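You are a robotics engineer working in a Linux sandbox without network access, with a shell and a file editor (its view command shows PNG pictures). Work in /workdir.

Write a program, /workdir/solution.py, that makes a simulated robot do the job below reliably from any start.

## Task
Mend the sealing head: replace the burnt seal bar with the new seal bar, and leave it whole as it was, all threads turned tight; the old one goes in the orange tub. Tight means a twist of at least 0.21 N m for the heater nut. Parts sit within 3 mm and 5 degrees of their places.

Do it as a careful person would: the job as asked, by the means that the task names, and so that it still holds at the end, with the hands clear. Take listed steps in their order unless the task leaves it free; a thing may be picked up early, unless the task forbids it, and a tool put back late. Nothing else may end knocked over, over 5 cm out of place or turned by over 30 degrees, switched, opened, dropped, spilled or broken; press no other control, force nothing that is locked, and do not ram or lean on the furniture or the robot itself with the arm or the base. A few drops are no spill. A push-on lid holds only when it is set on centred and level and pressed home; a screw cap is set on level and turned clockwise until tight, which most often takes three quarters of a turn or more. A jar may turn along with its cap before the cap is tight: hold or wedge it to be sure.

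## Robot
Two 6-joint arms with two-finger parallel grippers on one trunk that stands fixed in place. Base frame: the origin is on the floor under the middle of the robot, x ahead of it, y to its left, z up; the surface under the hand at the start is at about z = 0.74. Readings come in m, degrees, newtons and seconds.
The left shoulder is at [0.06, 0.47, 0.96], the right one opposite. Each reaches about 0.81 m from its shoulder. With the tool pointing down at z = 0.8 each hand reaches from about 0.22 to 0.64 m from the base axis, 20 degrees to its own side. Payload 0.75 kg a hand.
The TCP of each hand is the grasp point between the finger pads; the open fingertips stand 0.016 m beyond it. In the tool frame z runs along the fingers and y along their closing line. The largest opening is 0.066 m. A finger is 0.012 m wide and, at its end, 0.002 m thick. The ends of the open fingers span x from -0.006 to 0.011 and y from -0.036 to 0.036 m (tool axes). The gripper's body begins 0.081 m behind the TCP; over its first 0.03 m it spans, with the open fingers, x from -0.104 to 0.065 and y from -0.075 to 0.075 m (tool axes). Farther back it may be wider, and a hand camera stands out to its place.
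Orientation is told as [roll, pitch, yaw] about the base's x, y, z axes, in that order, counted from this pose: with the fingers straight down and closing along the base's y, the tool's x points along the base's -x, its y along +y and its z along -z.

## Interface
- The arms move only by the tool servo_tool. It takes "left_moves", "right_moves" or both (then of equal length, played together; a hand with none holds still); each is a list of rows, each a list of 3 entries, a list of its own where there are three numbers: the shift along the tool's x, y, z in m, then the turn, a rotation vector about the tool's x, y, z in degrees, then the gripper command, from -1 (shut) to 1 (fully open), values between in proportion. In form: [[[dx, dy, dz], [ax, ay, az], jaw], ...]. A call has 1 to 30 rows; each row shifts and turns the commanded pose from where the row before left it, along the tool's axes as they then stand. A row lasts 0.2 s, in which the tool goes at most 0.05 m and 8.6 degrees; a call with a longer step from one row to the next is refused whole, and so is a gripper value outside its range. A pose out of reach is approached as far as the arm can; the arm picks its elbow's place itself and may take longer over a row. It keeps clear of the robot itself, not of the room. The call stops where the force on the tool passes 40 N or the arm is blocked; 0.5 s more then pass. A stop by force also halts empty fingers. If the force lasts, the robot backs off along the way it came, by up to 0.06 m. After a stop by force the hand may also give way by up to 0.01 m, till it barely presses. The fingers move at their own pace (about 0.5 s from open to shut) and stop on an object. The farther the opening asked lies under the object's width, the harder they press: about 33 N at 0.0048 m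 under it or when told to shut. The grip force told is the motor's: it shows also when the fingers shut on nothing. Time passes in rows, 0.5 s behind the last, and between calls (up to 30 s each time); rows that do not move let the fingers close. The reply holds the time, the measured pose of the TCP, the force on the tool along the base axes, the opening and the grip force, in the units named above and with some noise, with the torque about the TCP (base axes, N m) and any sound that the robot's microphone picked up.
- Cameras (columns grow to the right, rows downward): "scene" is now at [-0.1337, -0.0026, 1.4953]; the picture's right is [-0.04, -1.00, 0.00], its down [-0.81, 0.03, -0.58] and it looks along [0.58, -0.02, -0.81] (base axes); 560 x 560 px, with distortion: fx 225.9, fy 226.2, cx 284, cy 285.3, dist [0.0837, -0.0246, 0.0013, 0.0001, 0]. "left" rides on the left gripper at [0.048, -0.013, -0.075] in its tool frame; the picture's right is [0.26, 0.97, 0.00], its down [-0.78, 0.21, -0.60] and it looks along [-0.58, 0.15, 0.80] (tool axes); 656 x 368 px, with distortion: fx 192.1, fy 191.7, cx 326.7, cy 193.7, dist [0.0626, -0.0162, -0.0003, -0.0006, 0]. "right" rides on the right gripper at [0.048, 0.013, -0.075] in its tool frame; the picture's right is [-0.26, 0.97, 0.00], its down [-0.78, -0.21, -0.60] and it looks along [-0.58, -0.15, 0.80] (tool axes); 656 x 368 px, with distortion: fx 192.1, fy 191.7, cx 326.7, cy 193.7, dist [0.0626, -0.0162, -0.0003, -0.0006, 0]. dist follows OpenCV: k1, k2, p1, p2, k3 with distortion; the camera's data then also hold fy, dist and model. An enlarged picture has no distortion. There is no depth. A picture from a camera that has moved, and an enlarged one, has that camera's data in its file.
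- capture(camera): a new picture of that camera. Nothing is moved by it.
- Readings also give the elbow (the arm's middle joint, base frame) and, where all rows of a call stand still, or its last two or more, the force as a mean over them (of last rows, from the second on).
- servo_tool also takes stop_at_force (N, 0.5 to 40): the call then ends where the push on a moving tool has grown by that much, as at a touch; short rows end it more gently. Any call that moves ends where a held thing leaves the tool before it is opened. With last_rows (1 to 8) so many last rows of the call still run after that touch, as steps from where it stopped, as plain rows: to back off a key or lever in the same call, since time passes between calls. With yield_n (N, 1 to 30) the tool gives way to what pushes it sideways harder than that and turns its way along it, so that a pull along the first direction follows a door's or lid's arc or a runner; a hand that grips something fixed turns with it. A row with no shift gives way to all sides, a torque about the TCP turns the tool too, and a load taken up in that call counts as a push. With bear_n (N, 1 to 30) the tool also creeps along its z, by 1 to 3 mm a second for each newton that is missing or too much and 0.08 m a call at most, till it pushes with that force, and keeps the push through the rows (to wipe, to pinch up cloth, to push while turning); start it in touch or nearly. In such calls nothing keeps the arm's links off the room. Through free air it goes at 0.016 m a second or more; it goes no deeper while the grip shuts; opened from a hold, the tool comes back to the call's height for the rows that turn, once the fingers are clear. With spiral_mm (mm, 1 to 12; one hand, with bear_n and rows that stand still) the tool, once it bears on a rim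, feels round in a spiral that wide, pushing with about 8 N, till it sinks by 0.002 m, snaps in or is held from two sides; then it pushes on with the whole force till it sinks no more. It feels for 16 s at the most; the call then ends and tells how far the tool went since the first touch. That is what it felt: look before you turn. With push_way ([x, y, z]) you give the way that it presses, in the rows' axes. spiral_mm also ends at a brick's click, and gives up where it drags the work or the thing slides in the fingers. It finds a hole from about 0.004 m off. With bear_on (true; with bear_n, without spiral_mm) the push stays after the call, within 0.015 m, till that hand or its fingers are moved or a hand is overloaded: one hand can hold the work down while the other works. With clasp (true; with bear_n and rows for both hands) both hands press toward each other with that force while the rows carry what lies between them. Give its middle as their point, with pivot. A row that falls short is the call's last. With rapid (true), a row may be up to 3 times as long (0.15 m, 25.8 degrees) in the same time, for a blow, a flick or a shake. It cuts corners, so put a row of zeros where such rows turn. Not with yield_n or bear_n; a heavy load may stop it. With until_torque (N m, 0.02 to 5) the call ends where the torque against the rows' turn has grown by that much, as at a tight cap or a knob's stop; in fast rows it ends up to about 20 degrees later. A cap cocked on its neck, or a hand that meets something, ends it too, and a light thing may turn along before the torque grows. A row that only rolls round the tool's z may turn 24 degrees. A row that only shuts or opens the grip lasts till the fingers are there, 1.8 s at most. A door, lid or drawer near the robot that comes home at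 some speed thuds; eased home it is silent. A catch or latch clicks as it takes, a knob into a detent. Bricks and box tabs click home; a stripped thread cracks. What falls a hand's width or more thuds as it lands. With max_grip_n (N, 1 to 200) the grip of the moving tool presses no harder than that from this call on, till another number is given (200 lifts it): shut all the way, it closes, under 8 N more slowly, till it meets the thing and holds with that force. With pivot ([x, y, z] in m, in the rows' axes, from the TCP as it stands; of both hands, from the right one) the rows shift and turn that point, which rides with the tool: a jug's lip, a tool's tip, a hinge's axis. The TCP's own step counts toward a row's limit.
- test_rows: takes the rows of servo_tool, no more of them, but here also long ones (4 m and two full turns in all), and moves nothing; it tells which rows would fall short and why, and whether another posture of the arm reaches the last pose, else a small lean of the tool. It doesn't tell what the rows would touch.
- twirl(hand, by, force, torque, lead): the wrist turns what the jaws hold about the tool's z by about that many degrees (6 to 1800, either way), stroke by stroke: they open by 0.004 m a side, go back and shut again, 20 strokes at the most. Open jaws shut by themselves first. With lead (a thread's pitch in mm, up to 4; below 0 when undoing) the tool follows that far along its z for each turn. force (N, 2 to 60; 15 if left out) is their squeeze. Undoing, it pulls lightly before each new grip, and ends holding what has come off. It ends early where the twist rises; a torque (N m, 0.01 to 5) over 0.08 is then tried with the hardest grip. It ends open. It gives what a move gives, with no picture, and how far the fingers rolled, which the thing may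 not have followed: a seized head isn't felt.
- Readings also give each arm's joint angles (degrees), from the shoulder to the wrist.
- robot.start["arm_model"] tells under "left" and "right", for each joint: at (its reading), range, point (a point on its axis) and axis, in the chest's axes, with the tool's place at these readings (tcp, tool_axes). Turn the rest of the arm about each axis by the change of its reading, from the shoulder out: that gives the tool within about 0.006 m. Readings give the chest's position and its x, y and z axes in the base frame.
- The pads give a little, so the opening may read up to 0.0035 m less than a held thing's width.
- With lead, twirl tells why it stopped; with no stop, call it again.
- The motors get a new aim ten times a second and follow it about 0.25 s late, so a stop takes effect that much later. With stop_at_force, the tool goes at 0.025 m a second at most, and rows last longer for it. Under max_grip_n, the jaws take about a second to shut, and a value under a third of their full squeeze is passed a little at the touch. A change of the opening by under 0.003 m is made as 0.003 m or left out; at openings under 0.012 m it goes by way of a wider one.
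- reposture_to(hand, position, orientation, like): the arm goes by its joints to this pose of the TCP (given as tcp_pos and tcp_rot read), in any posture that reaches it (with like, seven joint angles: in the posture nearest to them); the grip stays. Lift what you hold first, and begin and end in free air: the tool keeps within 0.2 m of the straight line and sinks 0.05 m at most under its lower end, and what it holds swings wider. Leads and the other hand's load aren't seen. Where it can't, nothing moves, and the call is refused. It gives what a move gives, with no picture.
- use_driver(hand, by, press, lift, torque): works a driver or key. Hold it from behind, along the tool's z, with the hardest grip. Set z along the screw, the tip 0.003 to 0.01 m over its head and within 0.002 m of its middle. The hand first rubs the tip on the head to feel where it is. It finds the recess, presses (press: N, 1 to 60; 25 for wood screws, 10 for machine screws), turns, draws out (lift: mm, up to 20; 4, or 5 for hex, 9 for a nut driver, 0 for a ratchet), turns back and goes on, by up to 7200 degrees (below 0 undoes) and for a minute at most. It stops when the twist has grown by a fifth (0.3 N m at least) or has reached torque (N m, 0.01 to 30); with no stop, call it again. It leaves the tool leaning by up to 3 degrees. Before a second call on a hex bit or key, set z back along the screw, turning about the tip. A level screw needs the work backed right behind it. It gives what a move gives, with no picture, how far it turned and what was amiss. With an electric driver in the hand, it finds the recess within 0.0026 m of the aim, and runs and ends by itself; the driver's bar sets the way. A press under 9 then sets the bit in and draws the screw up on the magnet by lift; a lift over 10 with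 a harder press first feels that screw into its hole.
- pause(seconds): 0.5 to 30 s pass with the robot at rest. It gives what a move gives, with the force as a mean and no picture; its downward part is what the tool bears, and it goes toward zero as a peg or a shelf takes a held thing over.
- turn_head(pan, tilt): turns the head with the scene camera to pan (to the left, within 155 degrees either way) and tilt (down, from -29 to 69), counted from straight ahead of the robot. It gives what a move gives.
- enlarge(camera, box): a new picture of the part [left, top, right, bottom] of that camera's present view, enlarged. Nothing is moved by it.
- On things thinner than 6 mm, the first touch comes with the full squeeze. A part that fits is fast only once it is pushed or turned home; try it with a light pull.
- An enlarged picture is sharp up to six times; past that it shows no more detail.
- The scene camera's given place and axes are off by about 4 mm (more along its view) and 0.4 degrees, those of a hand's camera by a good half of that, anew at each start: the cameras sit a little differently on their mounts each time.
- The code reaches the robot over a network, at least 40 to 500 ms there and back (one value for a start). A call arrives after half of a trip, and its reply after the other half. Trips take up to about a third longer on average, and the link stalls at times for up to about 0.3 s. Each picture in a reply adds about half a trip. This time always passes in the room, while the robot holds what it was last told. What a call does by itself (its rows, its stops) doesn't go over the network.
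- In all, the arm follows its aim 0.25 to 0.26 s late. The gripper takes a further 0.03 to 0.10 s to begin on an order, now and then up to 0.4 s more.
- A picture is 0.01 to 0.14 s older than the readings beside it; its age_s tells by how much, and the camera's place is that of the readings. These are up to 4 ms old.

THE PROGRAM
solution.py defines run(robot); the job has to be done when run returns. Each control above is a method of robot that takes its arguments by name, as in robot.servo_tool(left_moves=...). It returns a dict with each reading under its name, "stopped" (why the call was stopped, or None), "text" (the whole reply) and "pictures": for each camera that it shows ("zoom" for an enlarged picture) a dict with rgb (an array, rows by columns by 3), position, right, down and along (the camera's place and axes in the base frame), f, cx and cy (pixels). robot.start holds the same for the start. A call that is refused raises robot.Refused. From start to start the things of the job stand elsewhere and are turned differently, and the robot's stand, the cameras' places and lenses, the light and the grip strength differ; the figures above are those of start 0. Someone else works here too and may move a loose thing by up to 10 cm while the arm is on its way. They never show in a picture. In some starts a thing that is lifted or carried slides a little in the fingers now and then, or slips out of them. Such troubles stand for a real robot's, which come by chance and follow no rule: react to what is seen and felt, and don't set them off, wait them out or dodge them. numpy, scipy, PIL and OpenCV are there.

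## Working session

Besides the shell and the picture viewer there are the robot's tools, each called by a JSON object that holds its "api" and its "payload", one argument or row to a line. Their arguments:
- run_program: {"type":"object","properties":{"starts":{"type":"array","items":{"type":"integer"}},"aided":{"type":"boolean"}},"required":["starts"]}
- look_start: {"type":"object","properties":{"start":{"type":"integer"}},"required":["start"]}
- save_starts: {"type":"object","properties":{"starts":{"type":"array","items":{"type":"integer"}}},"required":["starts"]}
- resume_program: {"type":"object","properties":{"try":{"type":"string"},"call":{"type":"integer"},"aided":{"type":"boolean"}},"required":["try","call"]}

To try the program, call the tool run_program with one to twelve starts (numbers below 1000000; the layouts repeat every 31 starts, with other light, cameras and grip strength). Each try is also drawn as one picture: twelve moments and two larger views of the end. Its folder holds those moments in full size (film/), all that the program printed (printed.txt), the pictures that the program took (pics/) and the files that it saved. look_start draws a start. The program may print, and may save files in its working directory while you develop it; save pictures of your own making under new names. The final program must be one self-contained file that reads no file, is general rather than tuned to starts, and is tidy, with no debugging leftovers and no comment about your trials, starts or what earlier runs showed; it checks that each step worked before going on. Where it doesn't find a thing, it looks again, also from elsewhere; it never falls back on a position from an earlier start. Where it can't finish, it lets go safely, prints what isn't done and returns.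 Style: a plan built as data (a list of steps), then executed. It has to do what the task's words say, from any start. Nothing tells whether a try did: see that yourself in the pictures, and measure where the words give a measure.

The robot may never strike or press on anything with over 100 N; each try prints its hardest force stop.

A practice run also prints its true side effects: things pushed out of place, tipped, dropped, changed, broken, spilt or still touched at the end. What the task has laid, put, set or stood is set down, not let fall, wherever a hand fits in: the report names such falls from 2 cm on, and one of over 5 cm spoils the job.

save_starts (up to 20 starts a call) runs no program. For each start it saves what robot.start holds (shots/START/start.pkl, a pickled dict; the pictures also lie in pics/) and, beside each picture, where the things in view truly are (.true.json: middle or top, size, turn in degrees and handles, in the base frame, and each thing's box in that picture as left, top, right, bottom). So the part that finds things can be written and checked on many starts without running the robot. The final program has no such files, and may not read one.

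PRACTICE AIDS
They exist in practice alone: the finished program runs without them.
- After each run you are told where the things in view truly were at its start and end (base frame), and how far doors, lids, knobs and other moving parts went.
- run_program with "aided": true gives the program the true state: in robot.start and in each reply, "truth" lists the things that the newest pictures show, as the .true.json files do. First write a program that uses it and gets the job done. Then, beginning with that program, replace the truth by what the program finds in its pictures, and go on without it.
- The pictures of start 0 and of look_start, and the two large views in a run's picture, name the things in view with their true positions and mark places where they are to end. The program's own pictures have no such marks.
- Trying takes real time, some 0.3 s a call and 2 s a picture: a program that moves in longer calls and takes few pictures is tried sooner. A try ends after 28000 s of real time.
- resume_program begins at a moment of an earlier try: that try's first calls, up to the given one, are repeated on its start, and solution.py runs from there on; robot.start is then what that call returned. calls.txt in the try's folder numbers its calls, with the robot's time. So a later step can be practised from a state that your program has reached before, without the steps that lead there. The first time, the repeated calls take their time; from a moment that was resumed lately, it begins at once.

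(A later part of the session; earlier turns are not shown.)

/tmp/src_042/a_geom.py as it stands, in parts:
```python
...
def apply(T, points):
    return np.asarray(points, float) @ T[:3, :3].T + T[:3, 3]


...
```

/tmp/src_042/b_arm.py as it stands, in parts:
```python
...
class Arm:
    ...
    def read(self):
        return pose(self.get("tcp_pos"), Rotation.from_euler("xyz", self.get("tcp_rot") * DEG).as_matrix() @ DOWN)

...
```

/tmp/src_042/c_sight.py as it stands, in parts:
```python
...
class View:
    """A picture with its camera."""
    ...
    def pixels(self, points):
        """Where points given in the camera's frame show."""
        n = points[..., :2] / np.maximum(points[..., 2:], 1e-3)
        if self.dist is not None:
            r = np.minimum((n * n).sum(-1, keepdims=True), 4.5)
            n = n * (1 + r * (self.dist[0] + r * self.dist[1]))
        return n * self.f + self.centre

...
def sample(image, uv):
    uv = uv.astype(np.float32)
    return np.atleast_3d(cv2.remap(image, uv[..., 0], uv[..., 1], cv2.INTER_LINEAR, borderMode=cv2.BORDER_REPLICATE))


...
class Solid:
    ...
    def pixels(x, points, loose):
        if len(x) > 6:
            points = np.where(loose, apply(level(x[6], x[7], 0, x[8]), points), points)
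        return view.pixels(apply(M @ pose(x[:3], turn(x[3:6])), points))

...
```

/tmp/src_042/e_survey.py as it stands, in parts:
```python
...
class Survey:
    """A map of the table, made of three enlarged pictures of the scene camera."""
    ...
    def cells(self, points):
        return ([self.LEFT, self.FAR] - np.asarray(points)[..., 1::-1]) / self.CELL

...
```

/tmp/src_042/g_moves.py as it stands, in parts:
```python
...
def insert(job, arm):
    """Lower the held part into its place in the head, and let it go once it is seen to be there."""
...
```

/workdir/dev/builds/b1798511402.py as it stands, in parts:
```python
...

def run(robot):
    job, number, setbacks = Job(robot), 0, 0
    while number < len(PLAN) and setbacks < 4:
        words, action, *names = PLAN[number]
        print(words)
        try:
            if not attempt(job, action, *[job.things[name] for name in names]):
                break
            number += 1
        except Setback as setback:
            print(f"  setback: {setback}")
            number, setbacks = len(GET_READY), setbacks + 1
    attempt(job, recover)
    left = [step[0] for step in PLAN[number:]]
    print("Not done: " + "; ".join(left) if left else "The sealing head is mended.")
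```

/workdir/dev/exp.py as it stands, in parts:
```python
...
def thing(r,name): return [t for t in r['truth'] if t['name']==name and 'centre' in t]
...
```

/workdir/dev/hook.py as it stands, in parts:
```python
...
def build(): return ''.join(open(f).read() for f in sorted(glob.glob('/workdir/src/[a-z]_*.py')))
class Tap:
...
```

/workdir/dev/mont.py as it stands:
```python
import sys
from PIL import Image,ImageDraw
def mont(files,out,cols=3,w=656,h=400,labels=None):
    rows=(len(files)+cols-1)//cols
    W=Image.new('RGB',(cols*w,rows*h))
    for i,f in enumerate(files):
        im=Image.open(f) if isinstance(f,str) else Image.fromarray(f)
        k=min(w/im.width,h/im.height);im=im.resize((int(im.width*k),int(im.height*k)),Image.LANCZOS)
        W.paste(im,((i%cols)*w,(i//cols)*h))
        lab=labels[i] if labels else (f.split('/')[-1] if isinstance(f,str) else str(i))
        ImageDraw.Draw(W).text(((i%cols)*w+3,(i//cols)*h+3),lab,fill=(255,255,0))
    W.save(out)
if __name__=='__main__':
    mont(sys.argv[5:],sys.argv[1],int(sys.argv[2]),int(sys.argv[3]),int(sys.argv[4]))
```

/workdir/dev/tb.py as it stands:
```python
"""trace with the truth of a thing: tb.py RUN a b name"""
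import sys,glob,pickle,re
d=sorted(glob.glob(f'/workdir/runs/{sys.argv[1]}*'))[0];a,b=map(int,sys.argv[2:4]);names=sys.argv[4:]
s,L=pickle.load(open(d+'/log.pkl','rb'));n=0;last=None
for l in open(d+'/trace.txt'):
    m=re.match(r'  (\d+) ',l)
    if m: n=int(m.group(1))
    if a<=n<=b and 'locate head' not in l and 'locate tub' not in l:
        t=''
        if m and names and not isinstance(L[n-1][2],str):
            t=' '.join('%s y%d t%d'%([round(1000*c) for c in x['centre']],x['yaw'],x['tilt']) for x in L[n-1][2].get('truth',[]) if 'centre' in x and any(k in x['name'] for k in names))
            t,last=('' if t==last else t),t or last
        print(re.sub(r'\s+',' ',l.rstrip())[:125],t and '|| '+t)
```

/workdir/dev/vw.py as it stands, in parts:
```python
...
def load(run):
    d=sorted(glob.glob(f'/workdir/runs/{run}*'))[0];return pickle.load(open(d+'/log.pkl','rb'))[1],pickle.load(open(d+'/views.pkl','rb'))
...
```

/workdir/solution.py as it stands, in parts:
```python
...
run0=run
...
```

```bash
cd /workdir/dev; python3 tb.py 042_start27 286 318 "new seal" | cut -c1-200; grep examine ../runs/042_start27/trace.txt; echo; python3 tb.py 042_start25 312 345 "new seal" | cut -c1-190;grep examine ../runs/042_start25/trace.txt; echo; python3 tb.py 042_start55 316 345 "new seal" | cut -c1-190;grep examine ../runs/042_start55/trace.txt
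```

```text
 286 r mv [ 515. -226. 811.] e [-1.5 -3.4 -3.6 -0.4 0.8 -0.2] F [-10. -4. -2.] w 0.0235 || [622, 103, 750] y-148 t0
 287 load 0.68 [ 1. -0.2 -0.4] [ 0. -1.7 -0. ] 
 held [ 1. 1.4 25.2] tilt 0.3 
 288 r mv! [ 519. -220. 772.] e [ 2.6 0.8 9. 0.4 -0.8 0. ] F [-11. -7. 12.] w 0.0236 
 290 r mv [ 516. -221. 799.] e [-0.5 -0.3 0.1 -0. 0.1 -0.1] F [-2. -2. -4.] w 0.0335 
 291 see burnt bar 0.77 [-0.1 0.1 -1.6] [2.4 1.1 0.6] 
lay in the new bar 
 [step 9 call 291 t 451.0] 
 292 r mv [ 514. -222. 871.] e [-0.8 -1.2 0.7 -0. -0.3 -0.1] F [-2. -0. -5.] w 0.0335 
 293 r mv [ 279. -440. 950.] e [-1.2 -0.1 -0.1 -0.1 -0.2 -0.1] F [ 5. 1. -0.] w 0.0335 
 296 locate new bar [(1.11, [614, 100])] [614. 100. 740.] 
 297 l mv [589. 136. 841.] e [-2.1 0.1 2.2 0.1 0.3 -0.1] F [-10. 5. 0.] w 0.066 
 298 see new bar 0.66 [ 1.6 4.5 -0.3] [-3.6 -0. 0.5] 
 299 l mv [603. 119. 792.] e [-0.1 -0.6 2. 0.1 0.1 -0.4] F [-10. 6. 2.] w 0.066 
 300 see new bar 0.70 [-0.3 0.3 1.1] [ 0.1 -0.4 0.3] 
 301 l mv [607. 115. 784.] e [ 2.3 -1.2 1.8 -0.2 -0.5 -0.1] F [-7. 4. 2.] w 0.066 
 302 l st [604. 116. 784.] e [-0.6 -0.2 1.5 0.3 0.7 0. ] F [-11. 6. 2.] w 0.066 
 303 l mv [611. 108. 763.] e [ 0.8 -0.2 -0.6 -0. 0.2 0.1] F [-11. 6. 2.] w 0.066 
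 303 l st [611. 108. 763.] e [ 0.8 -0.2 -0.6 -0. 0.2 0.1] F [-11. 6. 2.] w 0.066 
 305 l mv [610. 107. 780.] e [-2.3 0.3 -4.5 0.2 0.5 -0.1] F [12. -7. -8.] w 0.0595 || [620, 102, 766] y-147 t1
 306 l mv [610. 107. 783.] e [-0.3 0.3 -1.5 0. -0. 0. ] F [14. -8. -7.] w 0.0595 || [620, 102, 769] y-147 t1
 307 load 0.65 [-0.8 -0.8 2.4] [-0. 0.4 0.1] 
 held [ 6.3 -0.8 24. ] tilt 23.8 
 308 l mv [371. 181. 792.] e [-0.6 0.2 -3.9 0.4 0.1 0.1] F [ 7. -6. -6.] w 0.0595 || [377, 180, 777] y89 t4
 309 load 0.68 [-0.7 -1.5 0.4] [-0. 0.4 0.1] || [377, 181, 777] y89 t4
 held [ 5.8 -2.3 24.3] tilt 24.2 
 310 l mv! [374. 181. 765.] e [ 1.5 1.6 4.9 -0.1 -0.4 -0. ] F [-8. 8. 15.] w 0.0595 || [380, 180, 751] y89 t4
 312 l mv [387. 184. 788.] e [-0.7 2.5 -2.3 0.2 0.3 0. ] F [-1. -0. -4.] w 0.066 || [380, 180, 750] y89 t0
 313 see new bar 0.71 [-0.8 3.3 2.7] [ 1.3 -0.6 0.4] 
 314 l mv [421. 186. 862.] e [-0.4 2. -0.9 0.3 0.2 0.2] F [-8. 6. -0.] w 0.066 
 315 l mv [279. 439. 949.] e [-0.7 -1.1 -1.4 -0.2 -0.4 0. ] F [ 6. -1. -1.] w 0.066 
 318 locate new bar [(1.16, [373, 176])] [373. 184. 743.] 

 312 see burnt bar 0.80 [-0.1 -0.8 0.5] [-0.3 1.2 -0.1] || [355, 185, 757] y-143 t14
lay in the new bar 
 [step 9 call 312 t 449.7] 
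 313 r mv [ 442. -263. 873.] e [ 1.4 0.3 3.5 -0. -0.1 0.3] F [ 2. 0. -4.] w 0.0336 
 314 r mv [ 279. -438. 950.] e [-0.8 2.3 0.5 0. -0.4 -0.3] F [ 5. 1. -0.] w 0.0336 
 317 locate new bar [(0.51, [346, 192]), (0.34, [511, -350]), (0.27, [340, 189])] [340. 189. 740.] 
 318 l mv [340. 191. 849.] e [ 0.1 1.6 -0.5 0.3 0.1 -0.1] F [-5. 5. 1.] w 0.0414 
 319 see new bar 0.16 [ 0.7 -20.7 1.7] [ 1. -0.3 -11.5] 
 trouble: the new bar is not where it was 
 320 l mv [339. 190. 870.] e [-1. -1. -0.3 -0. 0.2 -0.4] F [ 0. 0. -4.] w 0.0414 
 321 l mv [280. 440. 949.] e [ 0.2 0.1 -1.1 -0.2 -0. -0. ] F [ 6. -1. -0.] w 0.0414 
 325 l mv [279. 441. 949.] e [-1.6 0.9 -0. -0. 0.2 0.6] F [ 6. -0. -1.] w 0.066 
 326 l mv [305. 138. 859.] e [-1.3 2. -1. 0.1 0. -0.1] F [-4. 6. -1.] w 0.066 
 328 l mv [286. 217. 860.] e [ 1. -1.4 0.2 -0.5 -0.2 0.3] F [ 4. -5. -2.] w 0.066 
 330 l mv [368. 239. 860.] e [ 0.9 -0.2 -0.2 -0. 0.1 0.3] F [-5. 4. 1.] w 0.066 
 331 examine new bar [340. 189. 750.] support 256 at [359. 180. 759.] roll -8 yaw 36 24s || true [([355, 185, 757], -143.0, 1 
 331 locate new bar [(0.55, [347, 191]), (0.44, [340, 189])] [359. 180. 749.] 
 332 l mv [359. 181. 857.] e [ 0.4 0.6 -0.9 -0. 0. -0.5] F [-6. 6. 1.] w 0.044 
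 333 see new bar 0.68 [ 0.7 -1.5 3.4] [ 1.7 -0.5 1. ] 
 334 l mv [360. 178. 806.] e [-0.3 -1.1 -0.1 0. -0.2 0.1] F [ 1. -1. 2.] w 0.044 
 335 see new bar 0.84 [ 1. 0.6 -1.9] [ 0.1 -0.5 -0. ] 
 336 l mv [361. 179. 795.] e [ 0.1 -1.2 -0.3 0.1 -0.1 -0.2] F [-1. 1. 3.] w 0.044 
 336 l st [361. 179. 795.] e [ 0.1 -1.2 -0.3 0.1 -0.1 -0.2] F [-1. 1. 3.] w 0.044 
 337 l mv [362. 179. 774.] e [ 0.7 -0.9 0. -0.1 -0.1 -0.2] F [ 1. -2. 3.] w 0.044 
 338 l st [361. 180. 773.] e [ 0.6 -0.1 -1.2 -0. 0.1 -0.1] F [ 0. -1. 1.] w 0.044 
 340 l mv [361. 180. 787.] e [ 0.3 -0.6 -2.3 0.2 0.2 -0. ] F [ 2. -1. -8.] w 0.0236 || [357, 184, 773] y-144 t10
 341 load 0.74 [-0.8 -1.1 -0. ] [-0. -0.2 0.1] 
 held [-2.4 -1.2 22.4] tilt 12.0 
 342 l mv [471. 333. 785.] e [-1.6 0.2 0.2 -0. 0.2 -0.3] F [-7. 3. 0.] w 0.0236 || [462, 338, 770] y179 t2
 343 load 0.81 [-0.4 0.2 -0.3] [-0. 1.8 0.1] 
 held [-2.1 -0.9 22.2] tilt 10.1 
 344 l mv! [471. 332. 773.] e [-0.8 -1.1 7.3 0. 0.5 0.1] F [-3. 1. 23.] w 0.0236 || [462, 336, 758] y180 t0
  288 examine burnt bar [ 408. -131.  750.] support 155 at [ 404. -133.  751.] roll 2 yaw 117 22s || true [([407, -133, 750], -63.0, 0)]
  331 examine new bar [340. 189. 750.] support 256 at [359. 180. 759.] roll -8 yaw 36 24s || true [([355, 185, 757], -143.0, 14)]

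 316 r mv [ 279. -443. 950.] e [-0.8 -2.5 0.4 -0. 0.2 0.1] F [6. 1. 0.] w 0.0335 || [425, 205, 758] y20 t0
 319 locate new bar [(1.1, [429, 214]), (0.68, [431, 214])] [429. 214. 740.] 
 320 l mv [428. 212. 848.] e [-1.1 -1.4 -1.5 0.1 0.2 -0.2] F [-7. 6. 1.] w 0.042 
 321 see new bar 0.60 [-3.2 -6.2 7.1] [ 0.7 -3.2 -0.2] 
 322 l mv [427. 202. 800.] e [-0.7 -4.1 -1.1 0.3 0.3 0. ] F [ 2. -1. 3.] w 0.042 || [434, 265, 758] y14 t0
 323 see new bar 0.00 [0. 0. 0.] [0. 0. 0.] 
 trouble: the new bar is not where it was 
 324 l mv [429. 203. 870.] e [ 1.5 0.7 0.5 -0.2 -0.2 -0.1] F [-1. 0. -5.] w 0.042 || [436, 281, 758] y11 t0
 325 l mv [278. 437. 950.] e [-2.2 -2.6 0.2 0.1 0.4 0.2] F [ 6. -1. 0.] w 0.042 
 329 l mv [276. 439. 950.] e [-2.1 2. 0.2 0. 0.2 0.1] F [-1. 0. -1.] w 0.066 
 330 l mv [427. 230. 861.] e [ 1.6 1. 0.7 -0.3 -0. -0.3] F [-7. 4. -1.] w 0.066 
 332 l mv [378. 303. 857.] e [ 0.7 3.1 -2.9 0.2 0.2 0.3] F [ 7. -3. -1.] w 0.066 
 334 l mv [448. 349. 859.] e [ 0.8 2.2 -0.5 0.1 -0.1 0.3] F [-8. 2. -1.] w 0.066 
 335 examine new bar [440. 290. 750.] support 244 at [437. 283. 759.] roll -1 yaw 11 27s || true [([436, 281, 758], 11.0, 0)] 
 335 locate new bar [(1.19, [440, 290]), (0.83, [441, 290])] [437. 283. 749.] 
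 336 l mv [438. 285. 858.] e [ 1.1 2.3 0.1 -0. -0. -0.4] F [-7. 4. -1.] w 0.042 
 337 see new bar 0.71 [-1.3 -0.7 1.7] [ 1. 0.6 -0.5] 
 338 l mv [436. 281. 806.] e [-0.1 -0.6 1.1 -0.1 -0.3 0.3] F [2. 1. 2.] w 0.042 
 339 see new bar 0.84 [-0.1 0.3 -1. ] [ 0.6 -0.2 0.1] 
 340 l mv [435. 285. 794.] e [-1.1 3.2 -0.8 0. -0. 0.1] F [ 2. -2. 2.] w 0.042 
 341 l st [436. 282. 791.] e [-0.2 0.5 -3.8 -0.2 -0.5 0.1] F [-3. 2. 2.] w 0.042 
 342 l mv [436. 280. 771.] e [ 0.6 -1.2 -2.2 -0.2 0.1 0.1] F [-7. 3. 2.] w 0.042 
 343 l st [436. 281. 772.] e [ 0.5 -0.7 -1.2 0.2 0.6 -0. ] F [-7. 3. 2.] w 0.042 
 345 l mv [435. 282. 781.] e [-1.2 0.5 -3.3 0.5 0.7 0.1] F [-1. 1. -7.] w 0.0235 || [435, 280, 767] y11 t1
  293 examine burnt bar [358.   4. 750.] support 123 at [342.  -3. 776.] roll 3 yaw 68 56s || true [([343, -3, 773], -112.0, 3)]
  335 examine new bar [440. 290. 750.] support 244 at [437. 283. 759.] roll -1 yaw 11 27s || true [([436, 281, 758], 11.0, 0)]
```

```bash
cd /workdir/dev; python3 - <<'EOF'
import pickle,numpy as np
s,L=pickle.load(open('/workdir/runs/042_start27/log.pkl','rb'))
for i in range(736,772):
    n,kw,r=L[i]
    if n=='servo_tool':
        m=kw['right_moves'];print(i+1,len(m),np.round(np.sum([x[0] for x in m],0)*1000,1),np.round(np.sum([x[1] for x in m],0),1),round(m[-1][2],2),'|',np.round(np.array(r['right_tcp_pos'])*1000,1),r['right_joint angles'][6],r['right_grip_width'],r['right_grasp_force'],r['right_contact_force'],r['right_wrist_torque'][2],(r['stopped'] or '')[:30])
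    else: print(i+1,n,[(x['centre'],x['yaw']) for x in r.get('truth',[]) if 'nut' in x['name']])
EOF
```

```text
737 1 [-1.2 -2.6 -9.3] [ 1.  -0.9 -0.1] 0.15 | [407.3 -41.  823.8] -58.5 0.0381 0.1 [2.5, 2.0, -1.3] 0.02 
738 5 [0. 0. 0.] [   0.     0.  -106.8] 0.15 | [408.1 -40.5 823.9] -164.9 0.0381 0.0 [6.5, 6.3, 0.0] -0.03 
739 enlarge [([0.376, 0.068, 0.809], -131.0), ([0.409, -0.035, 0.809], -71.0)]
740 enlarge [([0.376, 0.068, 0.809], -131.0), ([0.409, -0.035, 0.809], -71.0)]
741 1 [ 0.7  6.1 -0.2] [-0.2 -0.2  0.3] 0.15 | [411.2 -43.1 824. ] -165.4 0.0381 0.1 [4.3, 6.7, -0.6] -0.05 
742 1 [ 0.9 -2.6 -0.2] [0.3 0.4 0.1] 0.15 | [411.2 -43.2 824. ] -165.4 0.0381 0.0 [1.9, 1.2, -0.2] 0.03 
743 1 [0. 0. 0.] [0. 0. 0.] -1.0 | [410.1 -41.7 823.9] -165.4 0.0281 32.8 [-0.2, 1.4, 0.3] 0.0 
744 1 [0. 0. 0.] [ 0.  0. 20.] -1.0 | [412.3 -41.5 824.1] -147.0 0.0281 32.9 [1.4, 1.4, -2.3] 0.32 
745 1 [0. 0. 0.] [0. 0. 6.] -1.0 | [412.7 -42.  824.2] -141.4 0.0281 33.0 [4.1, 2.6, -0.8] 0.43 
746 1 [0. 0. 0.] [0. 0. 6.] -1.0 | [414.  -42.6 824.1] -134.7 0.0274 33.0 [4.9, 2.7, -0.3] 0.23 
747 1 [0. 0. 0.] [0. 0. 6.] -1.0 | [415.5 -43.7 824.2] -128.0 0.0266 32.8 [4.9, 2.5, -0.2] 0.1 
748 1 [0. 0. 0.] [0. 0. 6.] -1.0 | [416.6 -44.6 824.1] -122.2 0.0258 32.5 [5.4, 1.3, 0.2] 0.19 
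749 1 [0. 0. 0.] [0. 0. 6.] -1.0 | [417.9 -45.9 824.2] -115.4 0.0242 33.1 [9.0, 4.6, 0.4] -0.03 
750 1 [0. 0. 0.] [0. 0. 6.] -1.0 | [418.8 -47.1 824.1] -110.9 0.0231 33.4 [8.1, 2.6, 0.0] 0.25 
751 1 [0. 0. 0.] [0. 0. 6.] -1.0 | [419.9 -49.2 824.3] -104.7 0.0209 32.8 [6.4, -1.7, 0.6] 0.14 
752 1 [0. 0. 0.] [0. 0. 6.] -1.0 | [420.5 -51.3 824.3] -98.0 0.0183 32.9 [-0.1, -8.1, 0.6] 0.09 
753 1 [0. 0. 0.] [0. 0. 6.] -1.0 | [423.4 -54.5 824.9] -91.8 0.0 24.5 [6.8, 7.1, 1.7] 0.03 stopped in row 1 (right hand):
754 1 [0. 0. 0.] [ 0.  0. 20.] -1.0 | [423.8 -55.6 824.7] -71.9 0.0 25.2 [-3.1, -4.7, -1.3] 0.0 
755 1 [0. 0. 0.] [ 0.  0. 20.] -1.0 | [424.3 -55.9 824.7] -52.3 0.0 24.9 [4.8, 4.0, 0.9] 0.01 
756 1 [0. 0. 0.] [ 0.  0. 20.] -1.0 | [423.7 -55.8 825.1] -32.6 0.0 25.2 [-0.6, -2.0, 0.6] 0.01 
757 1 [0. 0. 0.] [ 0.  0. 20.] -1.0 | [424.  -54.5 825. ] -12.3 0.0 24.7 [3.8, 3.3, 0.7] 0.02 
758 1 [0. 0. 0.] [ 0.  0. 20.] -1.0 | [423.6 -54.2 825. ] 7.3 0.0 24.7 [-1.5, -2.6, -0.9] 0.0 
759 1 [0. 0. 0.] [ 0.  0. 20.] -1.0 | [425.1 -56.4 825. ] 27.1 0.0 24.5 [1.4, -1.1, 2.2] 0.06 
760 1 [0. 0. 0.] [ 0.  0. 20.] -1.0 | [425.7 -59.1 825. ] 47.2 0.0 25.2 [-1.4, -4.6, 1.6] 0.07 
761 1 [0. 0. 0.] [ 0.  0. 20.] -1.0 | [427.2 -59.2 825.2] 67.5 0.0 24.3 [5.6, 1.0, 2.5] 0.06 
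762 1 [0. 0. 0.] [ 0.  0. 20.] -1.0 | [427.2 -58.2 824.8] 87.4 0.0 24.3 [-1.2, -3.8, 1.1] 0.04 
763 1 [0. 0. 0.] [ 0.  0. 20.] -1.0 | [427.7 -58.9 824.7] 107.4 0.0 25.0 [6.3, 3.7, 2.0] 0.06 
764 1 [0. 0. 0.] [ 0.  0. 20.] -1.0 | [427.1 -58.3 824.8] 127.3 0.0 24.9 [-1.9, -4.8, -0.8] 0.02 
765 1 [0. 0. 0.] [ 0.  0. 20.] -1.0 | [424.7 -56.1 824.7] 147.6 0.0 24.7 [1.3, 1.5, 1.0] 0.02 
766 1 [  2.6   4.1 -23.9] [-1.8  1.7 -0.5] -1.0 | [426.4 -55.5 830.7] 147.8 0.0 25.2 [2.1, 2.2, -3.8] -0.05 
767 15 [0. 0. 0.] [   0.     0.  -312.9] 0.15 | [427.6 -54.2 835.5] -164.7 0.038 0.1 [7.5, 8.8, -1.0] -0.03 
768 enlarge [([0.375, 0.066, 0.809], -135.0), ([0.402, -0.038, 0.809], -75.0)]
769 enlarge [([0.375, 0.066, 0.809], -135.0), ([0.402, -0.038, 0.809], -75.0)]
770 1 [-15.2 -21.6  -1.4] [1.5 0.7 0.7] 0.15 | [405.2 -45.2 836.8] -163.0 0.038 0.0 [9.6, 10.3, -1.4] 0.06 
771 1 [-1.   0.6 15.5] [-0.4 -1.6  0.2] 0.15 | [404.  -44.8 837.8] -162.7 0.038 0.0 [-6.8, -10.0, -0.2] -0.03 
772 1 [-1.2  3.5 14. ] [-1.1 -1.2 -0.6] 0.15 | [404.4 -46.9 828.4] -162.7 0.038 0.0 [-4.9, -7.6, 0.2] -0.03 
```

```bash
cd /workdir/dev; python3 - <<'EOF'
import pickle,numpy as np,glob
s,L=pickle.load(open('/workdir/runs/042_start27/log.pkl','rb'))
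for i in (294,295,316,317):
    print(i+1,[(x['name'][:10],x['centre'],x['yaw']) for x in L[i][2].get('truth',[]) if 'centre' in x])
C=pickle.load(open('/workdir/runs/042_start27/ck.pkl','rb'))
for k,t in C[9][1]['things'].items(): print(k,None if t['pose'] is None else t['pose'][:3,3].round(3),t['fitted'])
# widths in twists
for d in sorted(glob.glob('/workdir/runs/042_*')):
    s,L=pickle.load(open(d+'/log.pkl','rb'));seq=[];out=[]
    for n,kw,r in L:
        side=next((h for h in('left','right') if h+'_moves' in kw),None)
        m=side and kw[side+'_moves']
        if m and len(m)==1 and m[0][2]==-1 and not any(m[0][0]) and m[0][1][:2]==[0,0]: seq.append(r[side+'_grip_width'])
        else:
            if len(seq)>1: out.append('%d:%d'%(round(1e4*(min(seq)-seq[0])),round(1e4*(max(seq)-seq[0]))))
            seq=[]
    print(d[-8:],out)
EOF
ls /workdir/runs/042_start27/pics | grep -E "^31[5-8]|^29[4-6]"
```

```text
295 [('head carri', [0.395, 0.018, 0.778], -68.0), ('new seal b', [0.622, 0.103, 0.75], -148.0), ('heater blo', [0.48, 0.374, 0.761], -60.0), ('heater nut', [0.419, 0.196, 0.749], -10.0), ('heater nut', [0.397, -0.197, 0.749], -146.0), ('burnt seal', [0.514, -0.225, 0.754], -106.0), ('repair kit', [0.495, 0.4, 0.744], -90.0), ('orange tub', [0.513, -0.223, 0.757], -106.0)]
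296 [('head carri', [0.395, 0.018, 0.778], -68.0), ('new seal b', [0.622, 0.103, 0.75], -148.0), ('heater blo', [0.48, 0.374, 0.761], -60.0), ('heater nut', [0.419, 0.196, 0.749], -10.0), ('heater nut', [0.397, -0.197, 0.749], -146.0), ('burnt seal', [0.514, -0.225, 0.754], -106.0), ('repair kit', [0.495, 0.4, 0.744], -90.0), ('orange tub', [0.513, -0.223, 0.757], -106.0)]
317 [('head carri', [0.395, 0.018, 0.778], -68.0), ('new seal b', [0.38, 0.18, 0.75], 89.0), ('heater blo', [0.48, 0.374, 0.761], -60.0), ('heater nut', [0.419, 0.196, 0.749], -10.0), ('heater nut', [0.397, -0.197, 0.749], -146.0), ('burnt seal', [0.514, -0.225, 0.754], -106.0), ('repair kit', [0.495, 0.4, 0.744], -90.0), ('orange tub', [0.513, -0.223, 0.757], -106.0)]
318 [('head carri', [0.395, 0.018, 0.778], -68.0), ('new seal b', [0.38, 0.18, 0.75], 89.0), ('heater blo', [0.48, 0.374, 0.761], -60.0), ('heater nut', [0.419, 0.196, 0.749], -10.0), ('heater nut', [0.397, -0.197, 0.749], -146.0), ('burnt seal', [0.514, -0.225, 0.754], -106.0), ('repair kit', [0.495, 0.4, 0.744], -90.0), ('orange tub', [0.513, -0.223, 0.757], -106.0)]
head [0.394 0.021 0.74 ] False
tub [ 0.515 -0.222  0.74 ] False
heater block [0.469 0.375 0.748] False
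burnt bar [ 0.517 -0.221  0.746] False
new bar [0.614 0.1   0.74 ] False
left nut [0.412 0.195 0.74 ] False
right nut [ 0.4   -0.193  0.74 ] False
_start13 ['0:0', '-2:2', '0:2', '-2:0']
_start17 ['0:3', '0:2', '0:0', '0:0']
_start25 ['0:0', '0:0', '0:0', '0:0', '-4:4']
_start27 ['0:0', '0:2', '-2:1', '-281:0', '0:5']
_start29 ['0:0', '0:0', '0:0', '-3:0']
2_start3 ['0:0', '-2:3', '0:0', '-2:0']
_start45 ['0:0', '-3:0', '0:0', '0:6']
_start49 ['0:0', '-1:2', '0:0', '-4:5']
_start55 ['0:0', '0:0', '0:1', '0:0', '-2:0']
2_start8 ['-2:0', '-2:0', '0:2', '0:2']
294_zoom.json
294_zoom.png
318_zoom.json
318_zoom.png
```

```bash
cd /workdir/dev; cat > /tmp/q1.py <<'EOF'
import sys;sys.path.insert(0,'/workdir/dev')
from hook import *
exec(build())
s,L=pickle.load(open('/workdir/runs/042_start27/log.pkl','rb'))
ch=Survey([View(L[i][2]['pictures']['zoom']) for i in (293,294,295)])
rgb=np.choose(np.abs(ch.points[...,1:2]-ch.STRIPS).argmin(-1)[...,None],[sample(v.rgb,v.pixels(apply(inv(v.pose),ch.points))) for v in ch.views])
im=np.vstack([rgb,np.dstack([ch.ground*120,ch.green*120,np.clip(ch.room*3000,0,255)]).astype(np.uint8)])
for p in [(.371,.181),(.412,.195)]:
    c=ch.cells(p).round().astype(int);cv2.circle(im,(int(c[0]),int(c[1])),2,(255,0,0),-1);cv2.circle(im,(int(c[0]),int(c[1])+len(rgb)),2,(255,0,0),-1)
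print(ch.read(ch.room,np.array([[[.371,.181+d,0] for d in (-.03,0,.03)]])))
cv2.imwrite('/tmp/m.png',cv2.resize(im,None,fx=2,fy=2)[...,::-1])
EOF
python3 /tmp/q1.py
```

```text
[[0.05 0.04 0.04]]
```

View /tmp/m.png

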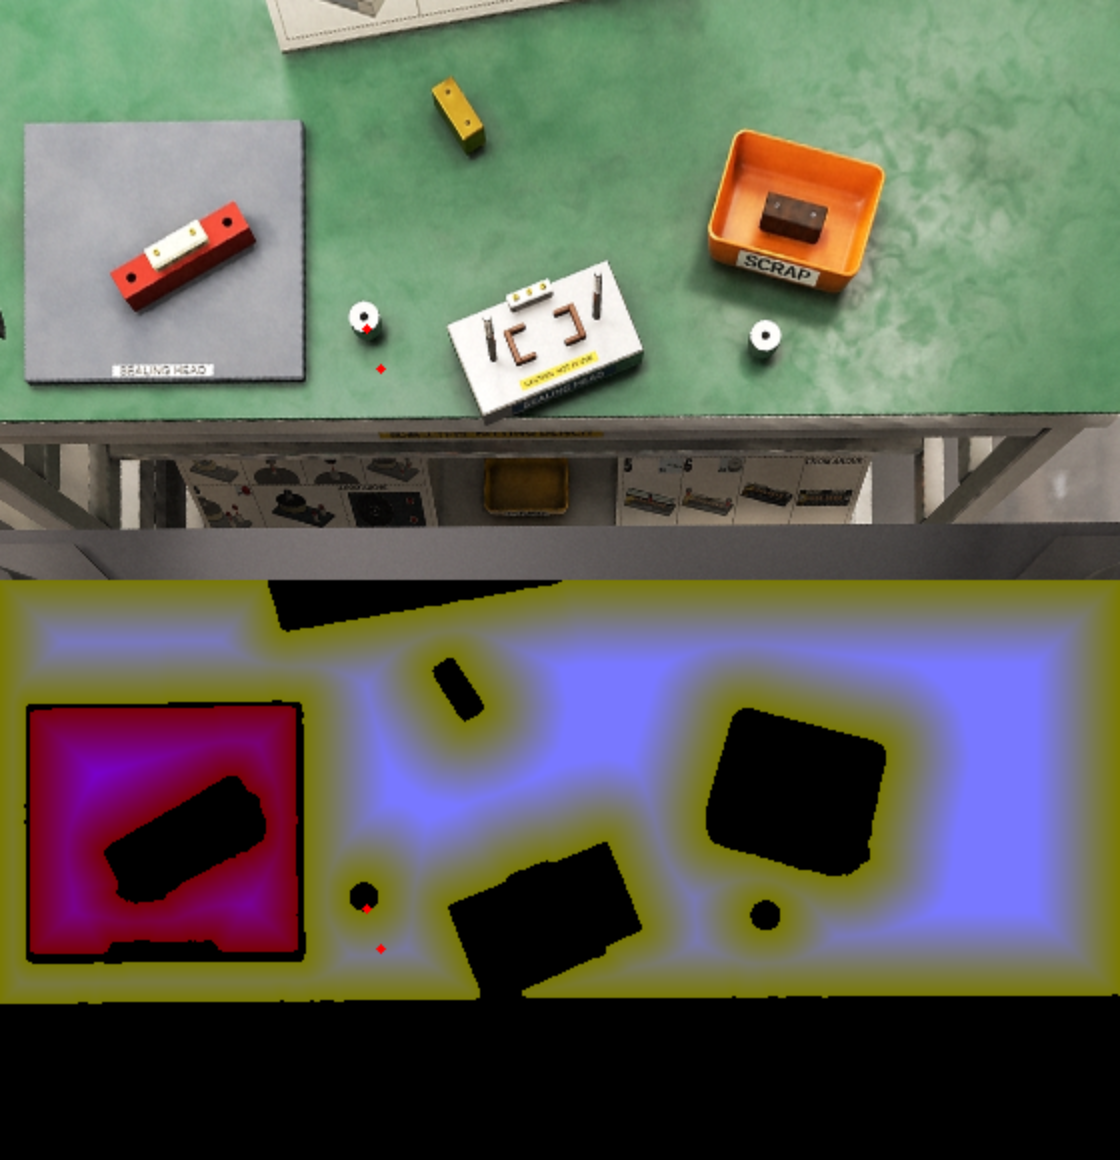

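```bash
cd /workdir/dev; cat > rex.py <<'EOF'
"""replay a run offline with its own build and dump the arguments of way_it_lies: rex.py RUN BUILD"""
import sys;sys.path.insert(0,'/workdir/dev')
from hook import *
run=sys.argv[1];exec(open(sys.argv[2]).read().replace('def run(robot)','def run0(robot)'))
tap=Tap(None,run,10**6);tap.cap=10**6;wl=way_it_lies;out=[]
def way_it_lies(views,thing,spots,faces):
    r=wl(views,thing,spots,faces)
    out.append(dict(views=[dict(rgb=v.rgb,pose=v.pose,f=v.f,centre=v.centre,screens=[s.points for s in v.screens]) for v in views],name=thing.name,spots=spots,faces=faces,r=r,truth=dict(tap.truth),call=len(tap.log),run=run))
    pickle.dump(out,open('/workdir/runs/ex_%s.pkl'%run,'wb'));print(len(tap.log),r[1],flush=True);return r
run0(tap)
EOF
B=$(ls -t builds/*.py | head -1); (timeout 1500 python3 rex.py 042_start8 $B > /tmp/rex8.txt 2>&1 &) ; R=../runs; python3 mont.py /tmp/m.png 3 600 340 $R/042_start13/v360.jpg $R/042_start55/v389.jpg $R/042_start25/v402.jpg $R/042_start27/v404.jpg $R/042_start29/v402.jpg $R/042_start45/v371.jpg $R/042_start49/v363.jpg $R/042_start3/v326.jpg $R/042_start17/v352.jpg
```

```text
(no output)
```

View /tmp/m.png

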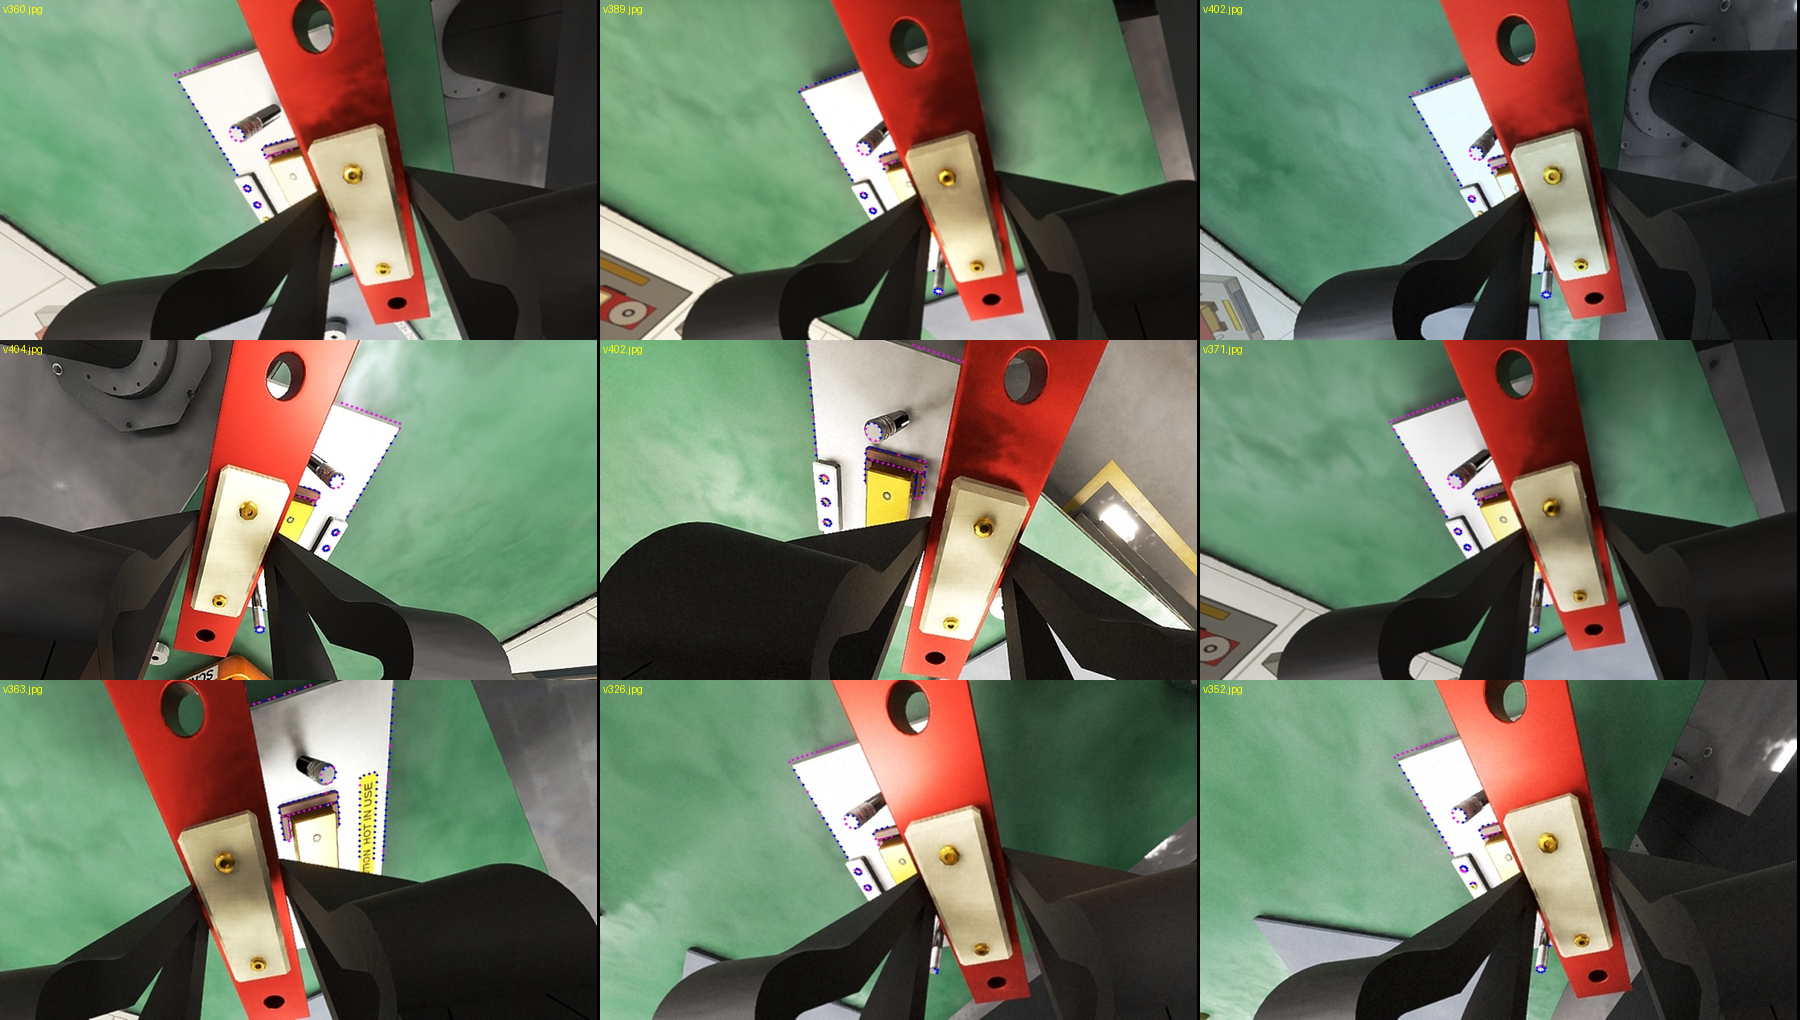

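```bash
cd /workdir/dev; for s in 13 25 27 29 45 49 55 3 8 17; do echo "== $s"; (sed -n '/step 2 call/,/step 3 call/p' ../runs/042_start$s/trace.txt;sed -n '/step 21 call/,$p' ../runs/042_start$s/trace.txt) | grep -E -B1 "mv!" | cut -c1-120 | grep -v "^--"; done; python3 - <<'EOF'
import pickle,numpy as np
s,L=pickle.load(open('/workdir/runs/042_start27/log.pkl','rb'))
n,kw,r=L[16];print(np.round([x[0] for x in kw['left_moves']],4)*1000,r['text'][:900]);print(L[15][2]['text'][:700])
EOF
```

```text
== 13
  15 r st [388. -23. 804.] e [-0.2  0.7 -0.8  0.2 -0.  -0.1] F [2. 2. 2.] w 0.039
  17 r mv! [355.  -2. 803.] e [ 3.6 -1.3  0.3 -0.1 -0.2  0.1] F [ 17.   4. -12.] w 0.0296
  741 r st [348.  -1. 809.] e [ 0.7  1.7  3.7 -0.3  0.   0. ] F [-3. -2. -4.] w 0.039
  743 r mv! [389. -22. 810.] e [-0.7  0.5  0.4  0.2  0.4  0.4] F [-20.  -8.  -5.] w 0.0296
== 25
  15 r st [414. -81. 804.] e [ 0.4  0.  -1.   0.1  0.1 -0.2] F [1. 1. 3.] w 0.039
  17 r mv! [349.   1. 805.] e [ 2.7  1.4  1.6  0.3 -0.4  0.2] F [ -1. -22. -11.] w 0.0296
  770 r st [347.  -1. 805.] e [-0.8  0.2 -0.   0.   0.1  0.1] F [1. 2. 2.] w 0.039
  772 r mv! [410. -78. 803.] e [-3.6  3.7 -1.   0.5  0.5 -0.3] F [  1.  22. -10.] w 0.0296
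== 27
  stop 17 stopped in row 11 (left hand): the arm was blocked; the commanded pose is now the measured one
  17 l mv! [435.  62. 804.] e [53.4 41.5  0.   0.4 -1.   5.2] F [-1.  1.  2.] w 0.0295
  32 l st [434.  62. 803.] e [-0.3 -0.5 -1.5 -0.1  0.   0.1] F [-1.  1.  3.] w 0.0395
  34 l mv! [386.  17. 803.] e [ 5.6  1.8  1.1  0.1 -0.3 -0.9] F [ -0.  21. -10.] w 0.0295
  830 l st [379.  14. 804.] e [-0.9 -0.2 -0.8  0.3  0.1 -0.4] F [ 1. -0.  2.] w 0.039
  832 l mv! [444.  64. 803.] e [ 0.2 -0.2 -0.1 -0.3  0.2 -0.2] F [-20.   5. -10.] w 0.0295
== 29
  15 l st [456.  76. 804.] e [-0.1  0.1 -1.  -0.2 -0.2  0.2] F [ 2. -2.  2.] w 0.0391
  17 l mv! [391.  49. 803.] e [ 6.6  3.3  0.7  0.3 -0.7  0.6] F [21. -5. -8.] w 0.0295
  772 l st [392.  52. 805.] e [-0.2  0.4  0.5  0.4  0.2 -0. ] F [ 2. -1.  2.] w 0.0391
  774 l mv! [459.  77. 805.] e [ 2.9  1.2  0.2 -0.3 -0.3  0.2] F [-23.   9. -12.] w 0.0295
== 45
  16 r st [ 439. -102.  803.] e [-0.3  0.2 -1.7  0.2 -0.3 -0.2] F [2. 1. 1.] w 0.0389
  18 r mv! [342.  -3. 803.] e [ 0.7  2.6  0.1  0.  -0.2 -0.2] F [ -2. -20. -11.] w 0.0296
  831 r st [332.   6. 804.] e [-0.7  0.1 -0.5  0.1 -0.   0.1] F [1. 1. 3.] w 0.0383
  833 r mv! [ 443. -102.  805.] e [ 1.8  2.   0.7  0.6 -0.  -0. ] F [-10.   4. -15.] w 0.0296
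== 49
  23 r st [438. -73. 805.] e [-0.1 -0.7  0.1 -0.2  0.5  0. ] F [ 4.  5. -1.] w 0.0391
  25 r mv! [352.   1. 806.] e [ 0.9  1.8  1.  -0.  -0.3  0.1] F [ -0. -18.  -5.] w 0.0295
  729 r st [353.  -1. 806.] e [ 0.6 -0.5  0.6 -0.2 -0.3  0.1] F [ 6.  9. -3.] w 0.0386
  731 r mv! [436. -69. 806.] e [-2.1  2.8 -0.8  0.3  0.2 -0.4] F [-12.   7.  -1.] w 0.0295
== 55
  15 r st [361. -56. 805.] e [ 0.6 -0.1 -0.4 -0.3  0.2 -0. ] F [-0. -1.  2.] w 0.039
  17 r mv! [343.  -2. 804.] e [ 2.4  3.6  0.7  0.8 -0.4  0. ] F [ -5. -23. -14.] w 0.0295
  784 r st [338.  -1. 805.] e [-0.9 -0.3 -0.3  0.1  0.1 -0.1] F [-1.  1.  1.] w 0.039
  786 r mv! [361. -54. 804.] e [-0.3  2.9 -0.1 -0.   0.3 -0.6] F [ 3. 22. -9.] w 0.0295
== 3
  15 l st [376.  92. 804.] e [ 1.  -0.3 -1.1 -0.3 -0.2  0. ] F [ 1. -2.  2.] w 0.0391
  17 l mv! [333.   7. 804.] e [ 1.8 -3.   1.  -0.3 -0.6 -0.2] F [ -2.  22. -12.] w 0.0294
  709 l st [328.   7. 805.] e [-0.6  0.2 -0.2  0.2 -0.1 -0.1] F [0. 0. 2.] w 0.0391
  711 l mv! [371.  90. 804.] e [-3.6 -2.5 -0.7 -0.2  0.4 -0.4] F [  2. -23. -11.] w 0.0294
== 8
  19 r st [344. -39. 805.] e [ 0.4  0.5  0.4 -0.2  0.2  0.3] F [-1. -2.  2.] w 0.0391
  21 r mv! [332.  -7. 805.] e [ 2.1  2.2 -0.   0.6 -0.4  0.5] F [ -2. -22. -12.] w 0.0294
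  893 r st [309.  41. 805.] e [ 0.2  0.3  0.4 -0.  -0.   0.2] F [ -5. -13.   2.] w 0.0384
  895 r mv! [342. -38. 806.] e [-2.3  1.   1.   0.1  0.3  0.2] F [  2.  24. -10.] w 0.0294
== 17
  21 r st [362. -85. 806.] e [-0.2  0.2  0.8 -0.6  0.3 -0.1] F [-1. -2.  1.] w 0.0389
  23 r mv! [320. -13. 805.] e [ 0.5  1.7 -0.3  0.3 -0.3  0.6] F [ -2. -22. -12.] w 0.0295
  715 r st [318. -15. 804.] e [-0.5 -0.5 -1.3 -0.6  0.2  0.1] F [1. 3. 2.] w 0.0389
  717 r mv! [359. -83. 803.] e [-3.2  3.6  0.3  0.1  0.4  0.3] F [  0.  22. -12.] w 0.0295
[[-21.7 -17.3 -37.6]
 [ -2.6  -7.8  -1.5]
 [ -2.2  -7.6  -0. ]
 [ -2.2  -7.6  -0. ]
 [ -2.2  -7.6  -0. ]
 [ -2.2  -7.6  -0. ]
 [ -2.2  -7.6  -0. ]
 [ -2.2  -7.6  -0. ]
 [ -2.2  -7.6  -0.1]
 [ -2.2  -7.6  -0.1]
 [ -2.2  -7.6  -0.1]] time_s: 31.9
left_tcp_pos: [0.4393, 0.053, 0.8052]
left_tcp_rot: [2.4, -2.4, -66.0]
left_contact_force: [-1.0, 1.0, 1.6]
left_wrist_torque: [0.25, 0.32, 0.11]
left_grip_width: 0.0295
left_grasp_force: 32.8
left_joint angles: [48.3, 50.8, 0.0, 58.5, -1.7, 67.8, -17.2]
left_elbow: [0.2399, 0.2681, 1.1039]
right_tcp_pos: [0.2791, -0.4404, 0.9509]
right_tcp_rot: [0.0, -0.3, -0.1]
right_contact_force: [-2.6, -1.8, -1.3]
right_wrist_torque: [0.11, -0.11, 0.04]
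right_grip_width: 0.066
right_grasp_force: 0.0
right_joint angles: [7.7, -22.4, 0.0, 133.8, 0.0, 68.3, 7.8]
right_elbow: [0.001, -0.4779, 1.2599]
left joints allow a turn about the tool's z of: [150.0, -190.0]
chest position: [0.0001, -0.0, 0.96]
chest axes: [[1.0, 0.0, 0.0], [0.0, 1.0, 0.0], [0.0, 0.0, 1.0]]
head pan, tilt: [-9.5, 46.2]
stops so far: 1
stopped in row 11 (left hand): the arm was blocked; the commanded pose is now the mea
time_s: 28.9
left_tcp_pos: [0.4487, 0.0554, 0.8051]
left_tcp_rot: [1.6, -2.2, -71.1]
left_contact_force: [5.6, -5.9, 9.7]
left_mean force: [4.49, -4.39, 8.02]
left_wrist_torque: [0.36, 0.18, 0.05]
left_grip_width: 0.0295
left_grasp_force: 32.8
left_joint angles: [47.1, 52.2, 0.0, 55.7, -0.6, 69.4, -23.9]
left_elbow: [0.2459, 0.27, 1.097]
right_tcp_pos: [0.2792, -0.4405, 0.9508]
right_tcp_rot: [0.1, -0.3, -0.1]
right_contact_force: [1.4, 0.5, 0.1]
right_mean force: [2.09, 0.41, -0.29]
right_wrist_torque: [-0.01, 0.07, -0.01]
right_grip_width: 0.066
right_grasp_force: 0.0
right_joint angles: [7.7, -22.4, 0.0, 133.8, 0.0, 68.3, 7.7]
right_elbow: [0.001, -0.4779, 1.2599]
left joints allow a turn
```

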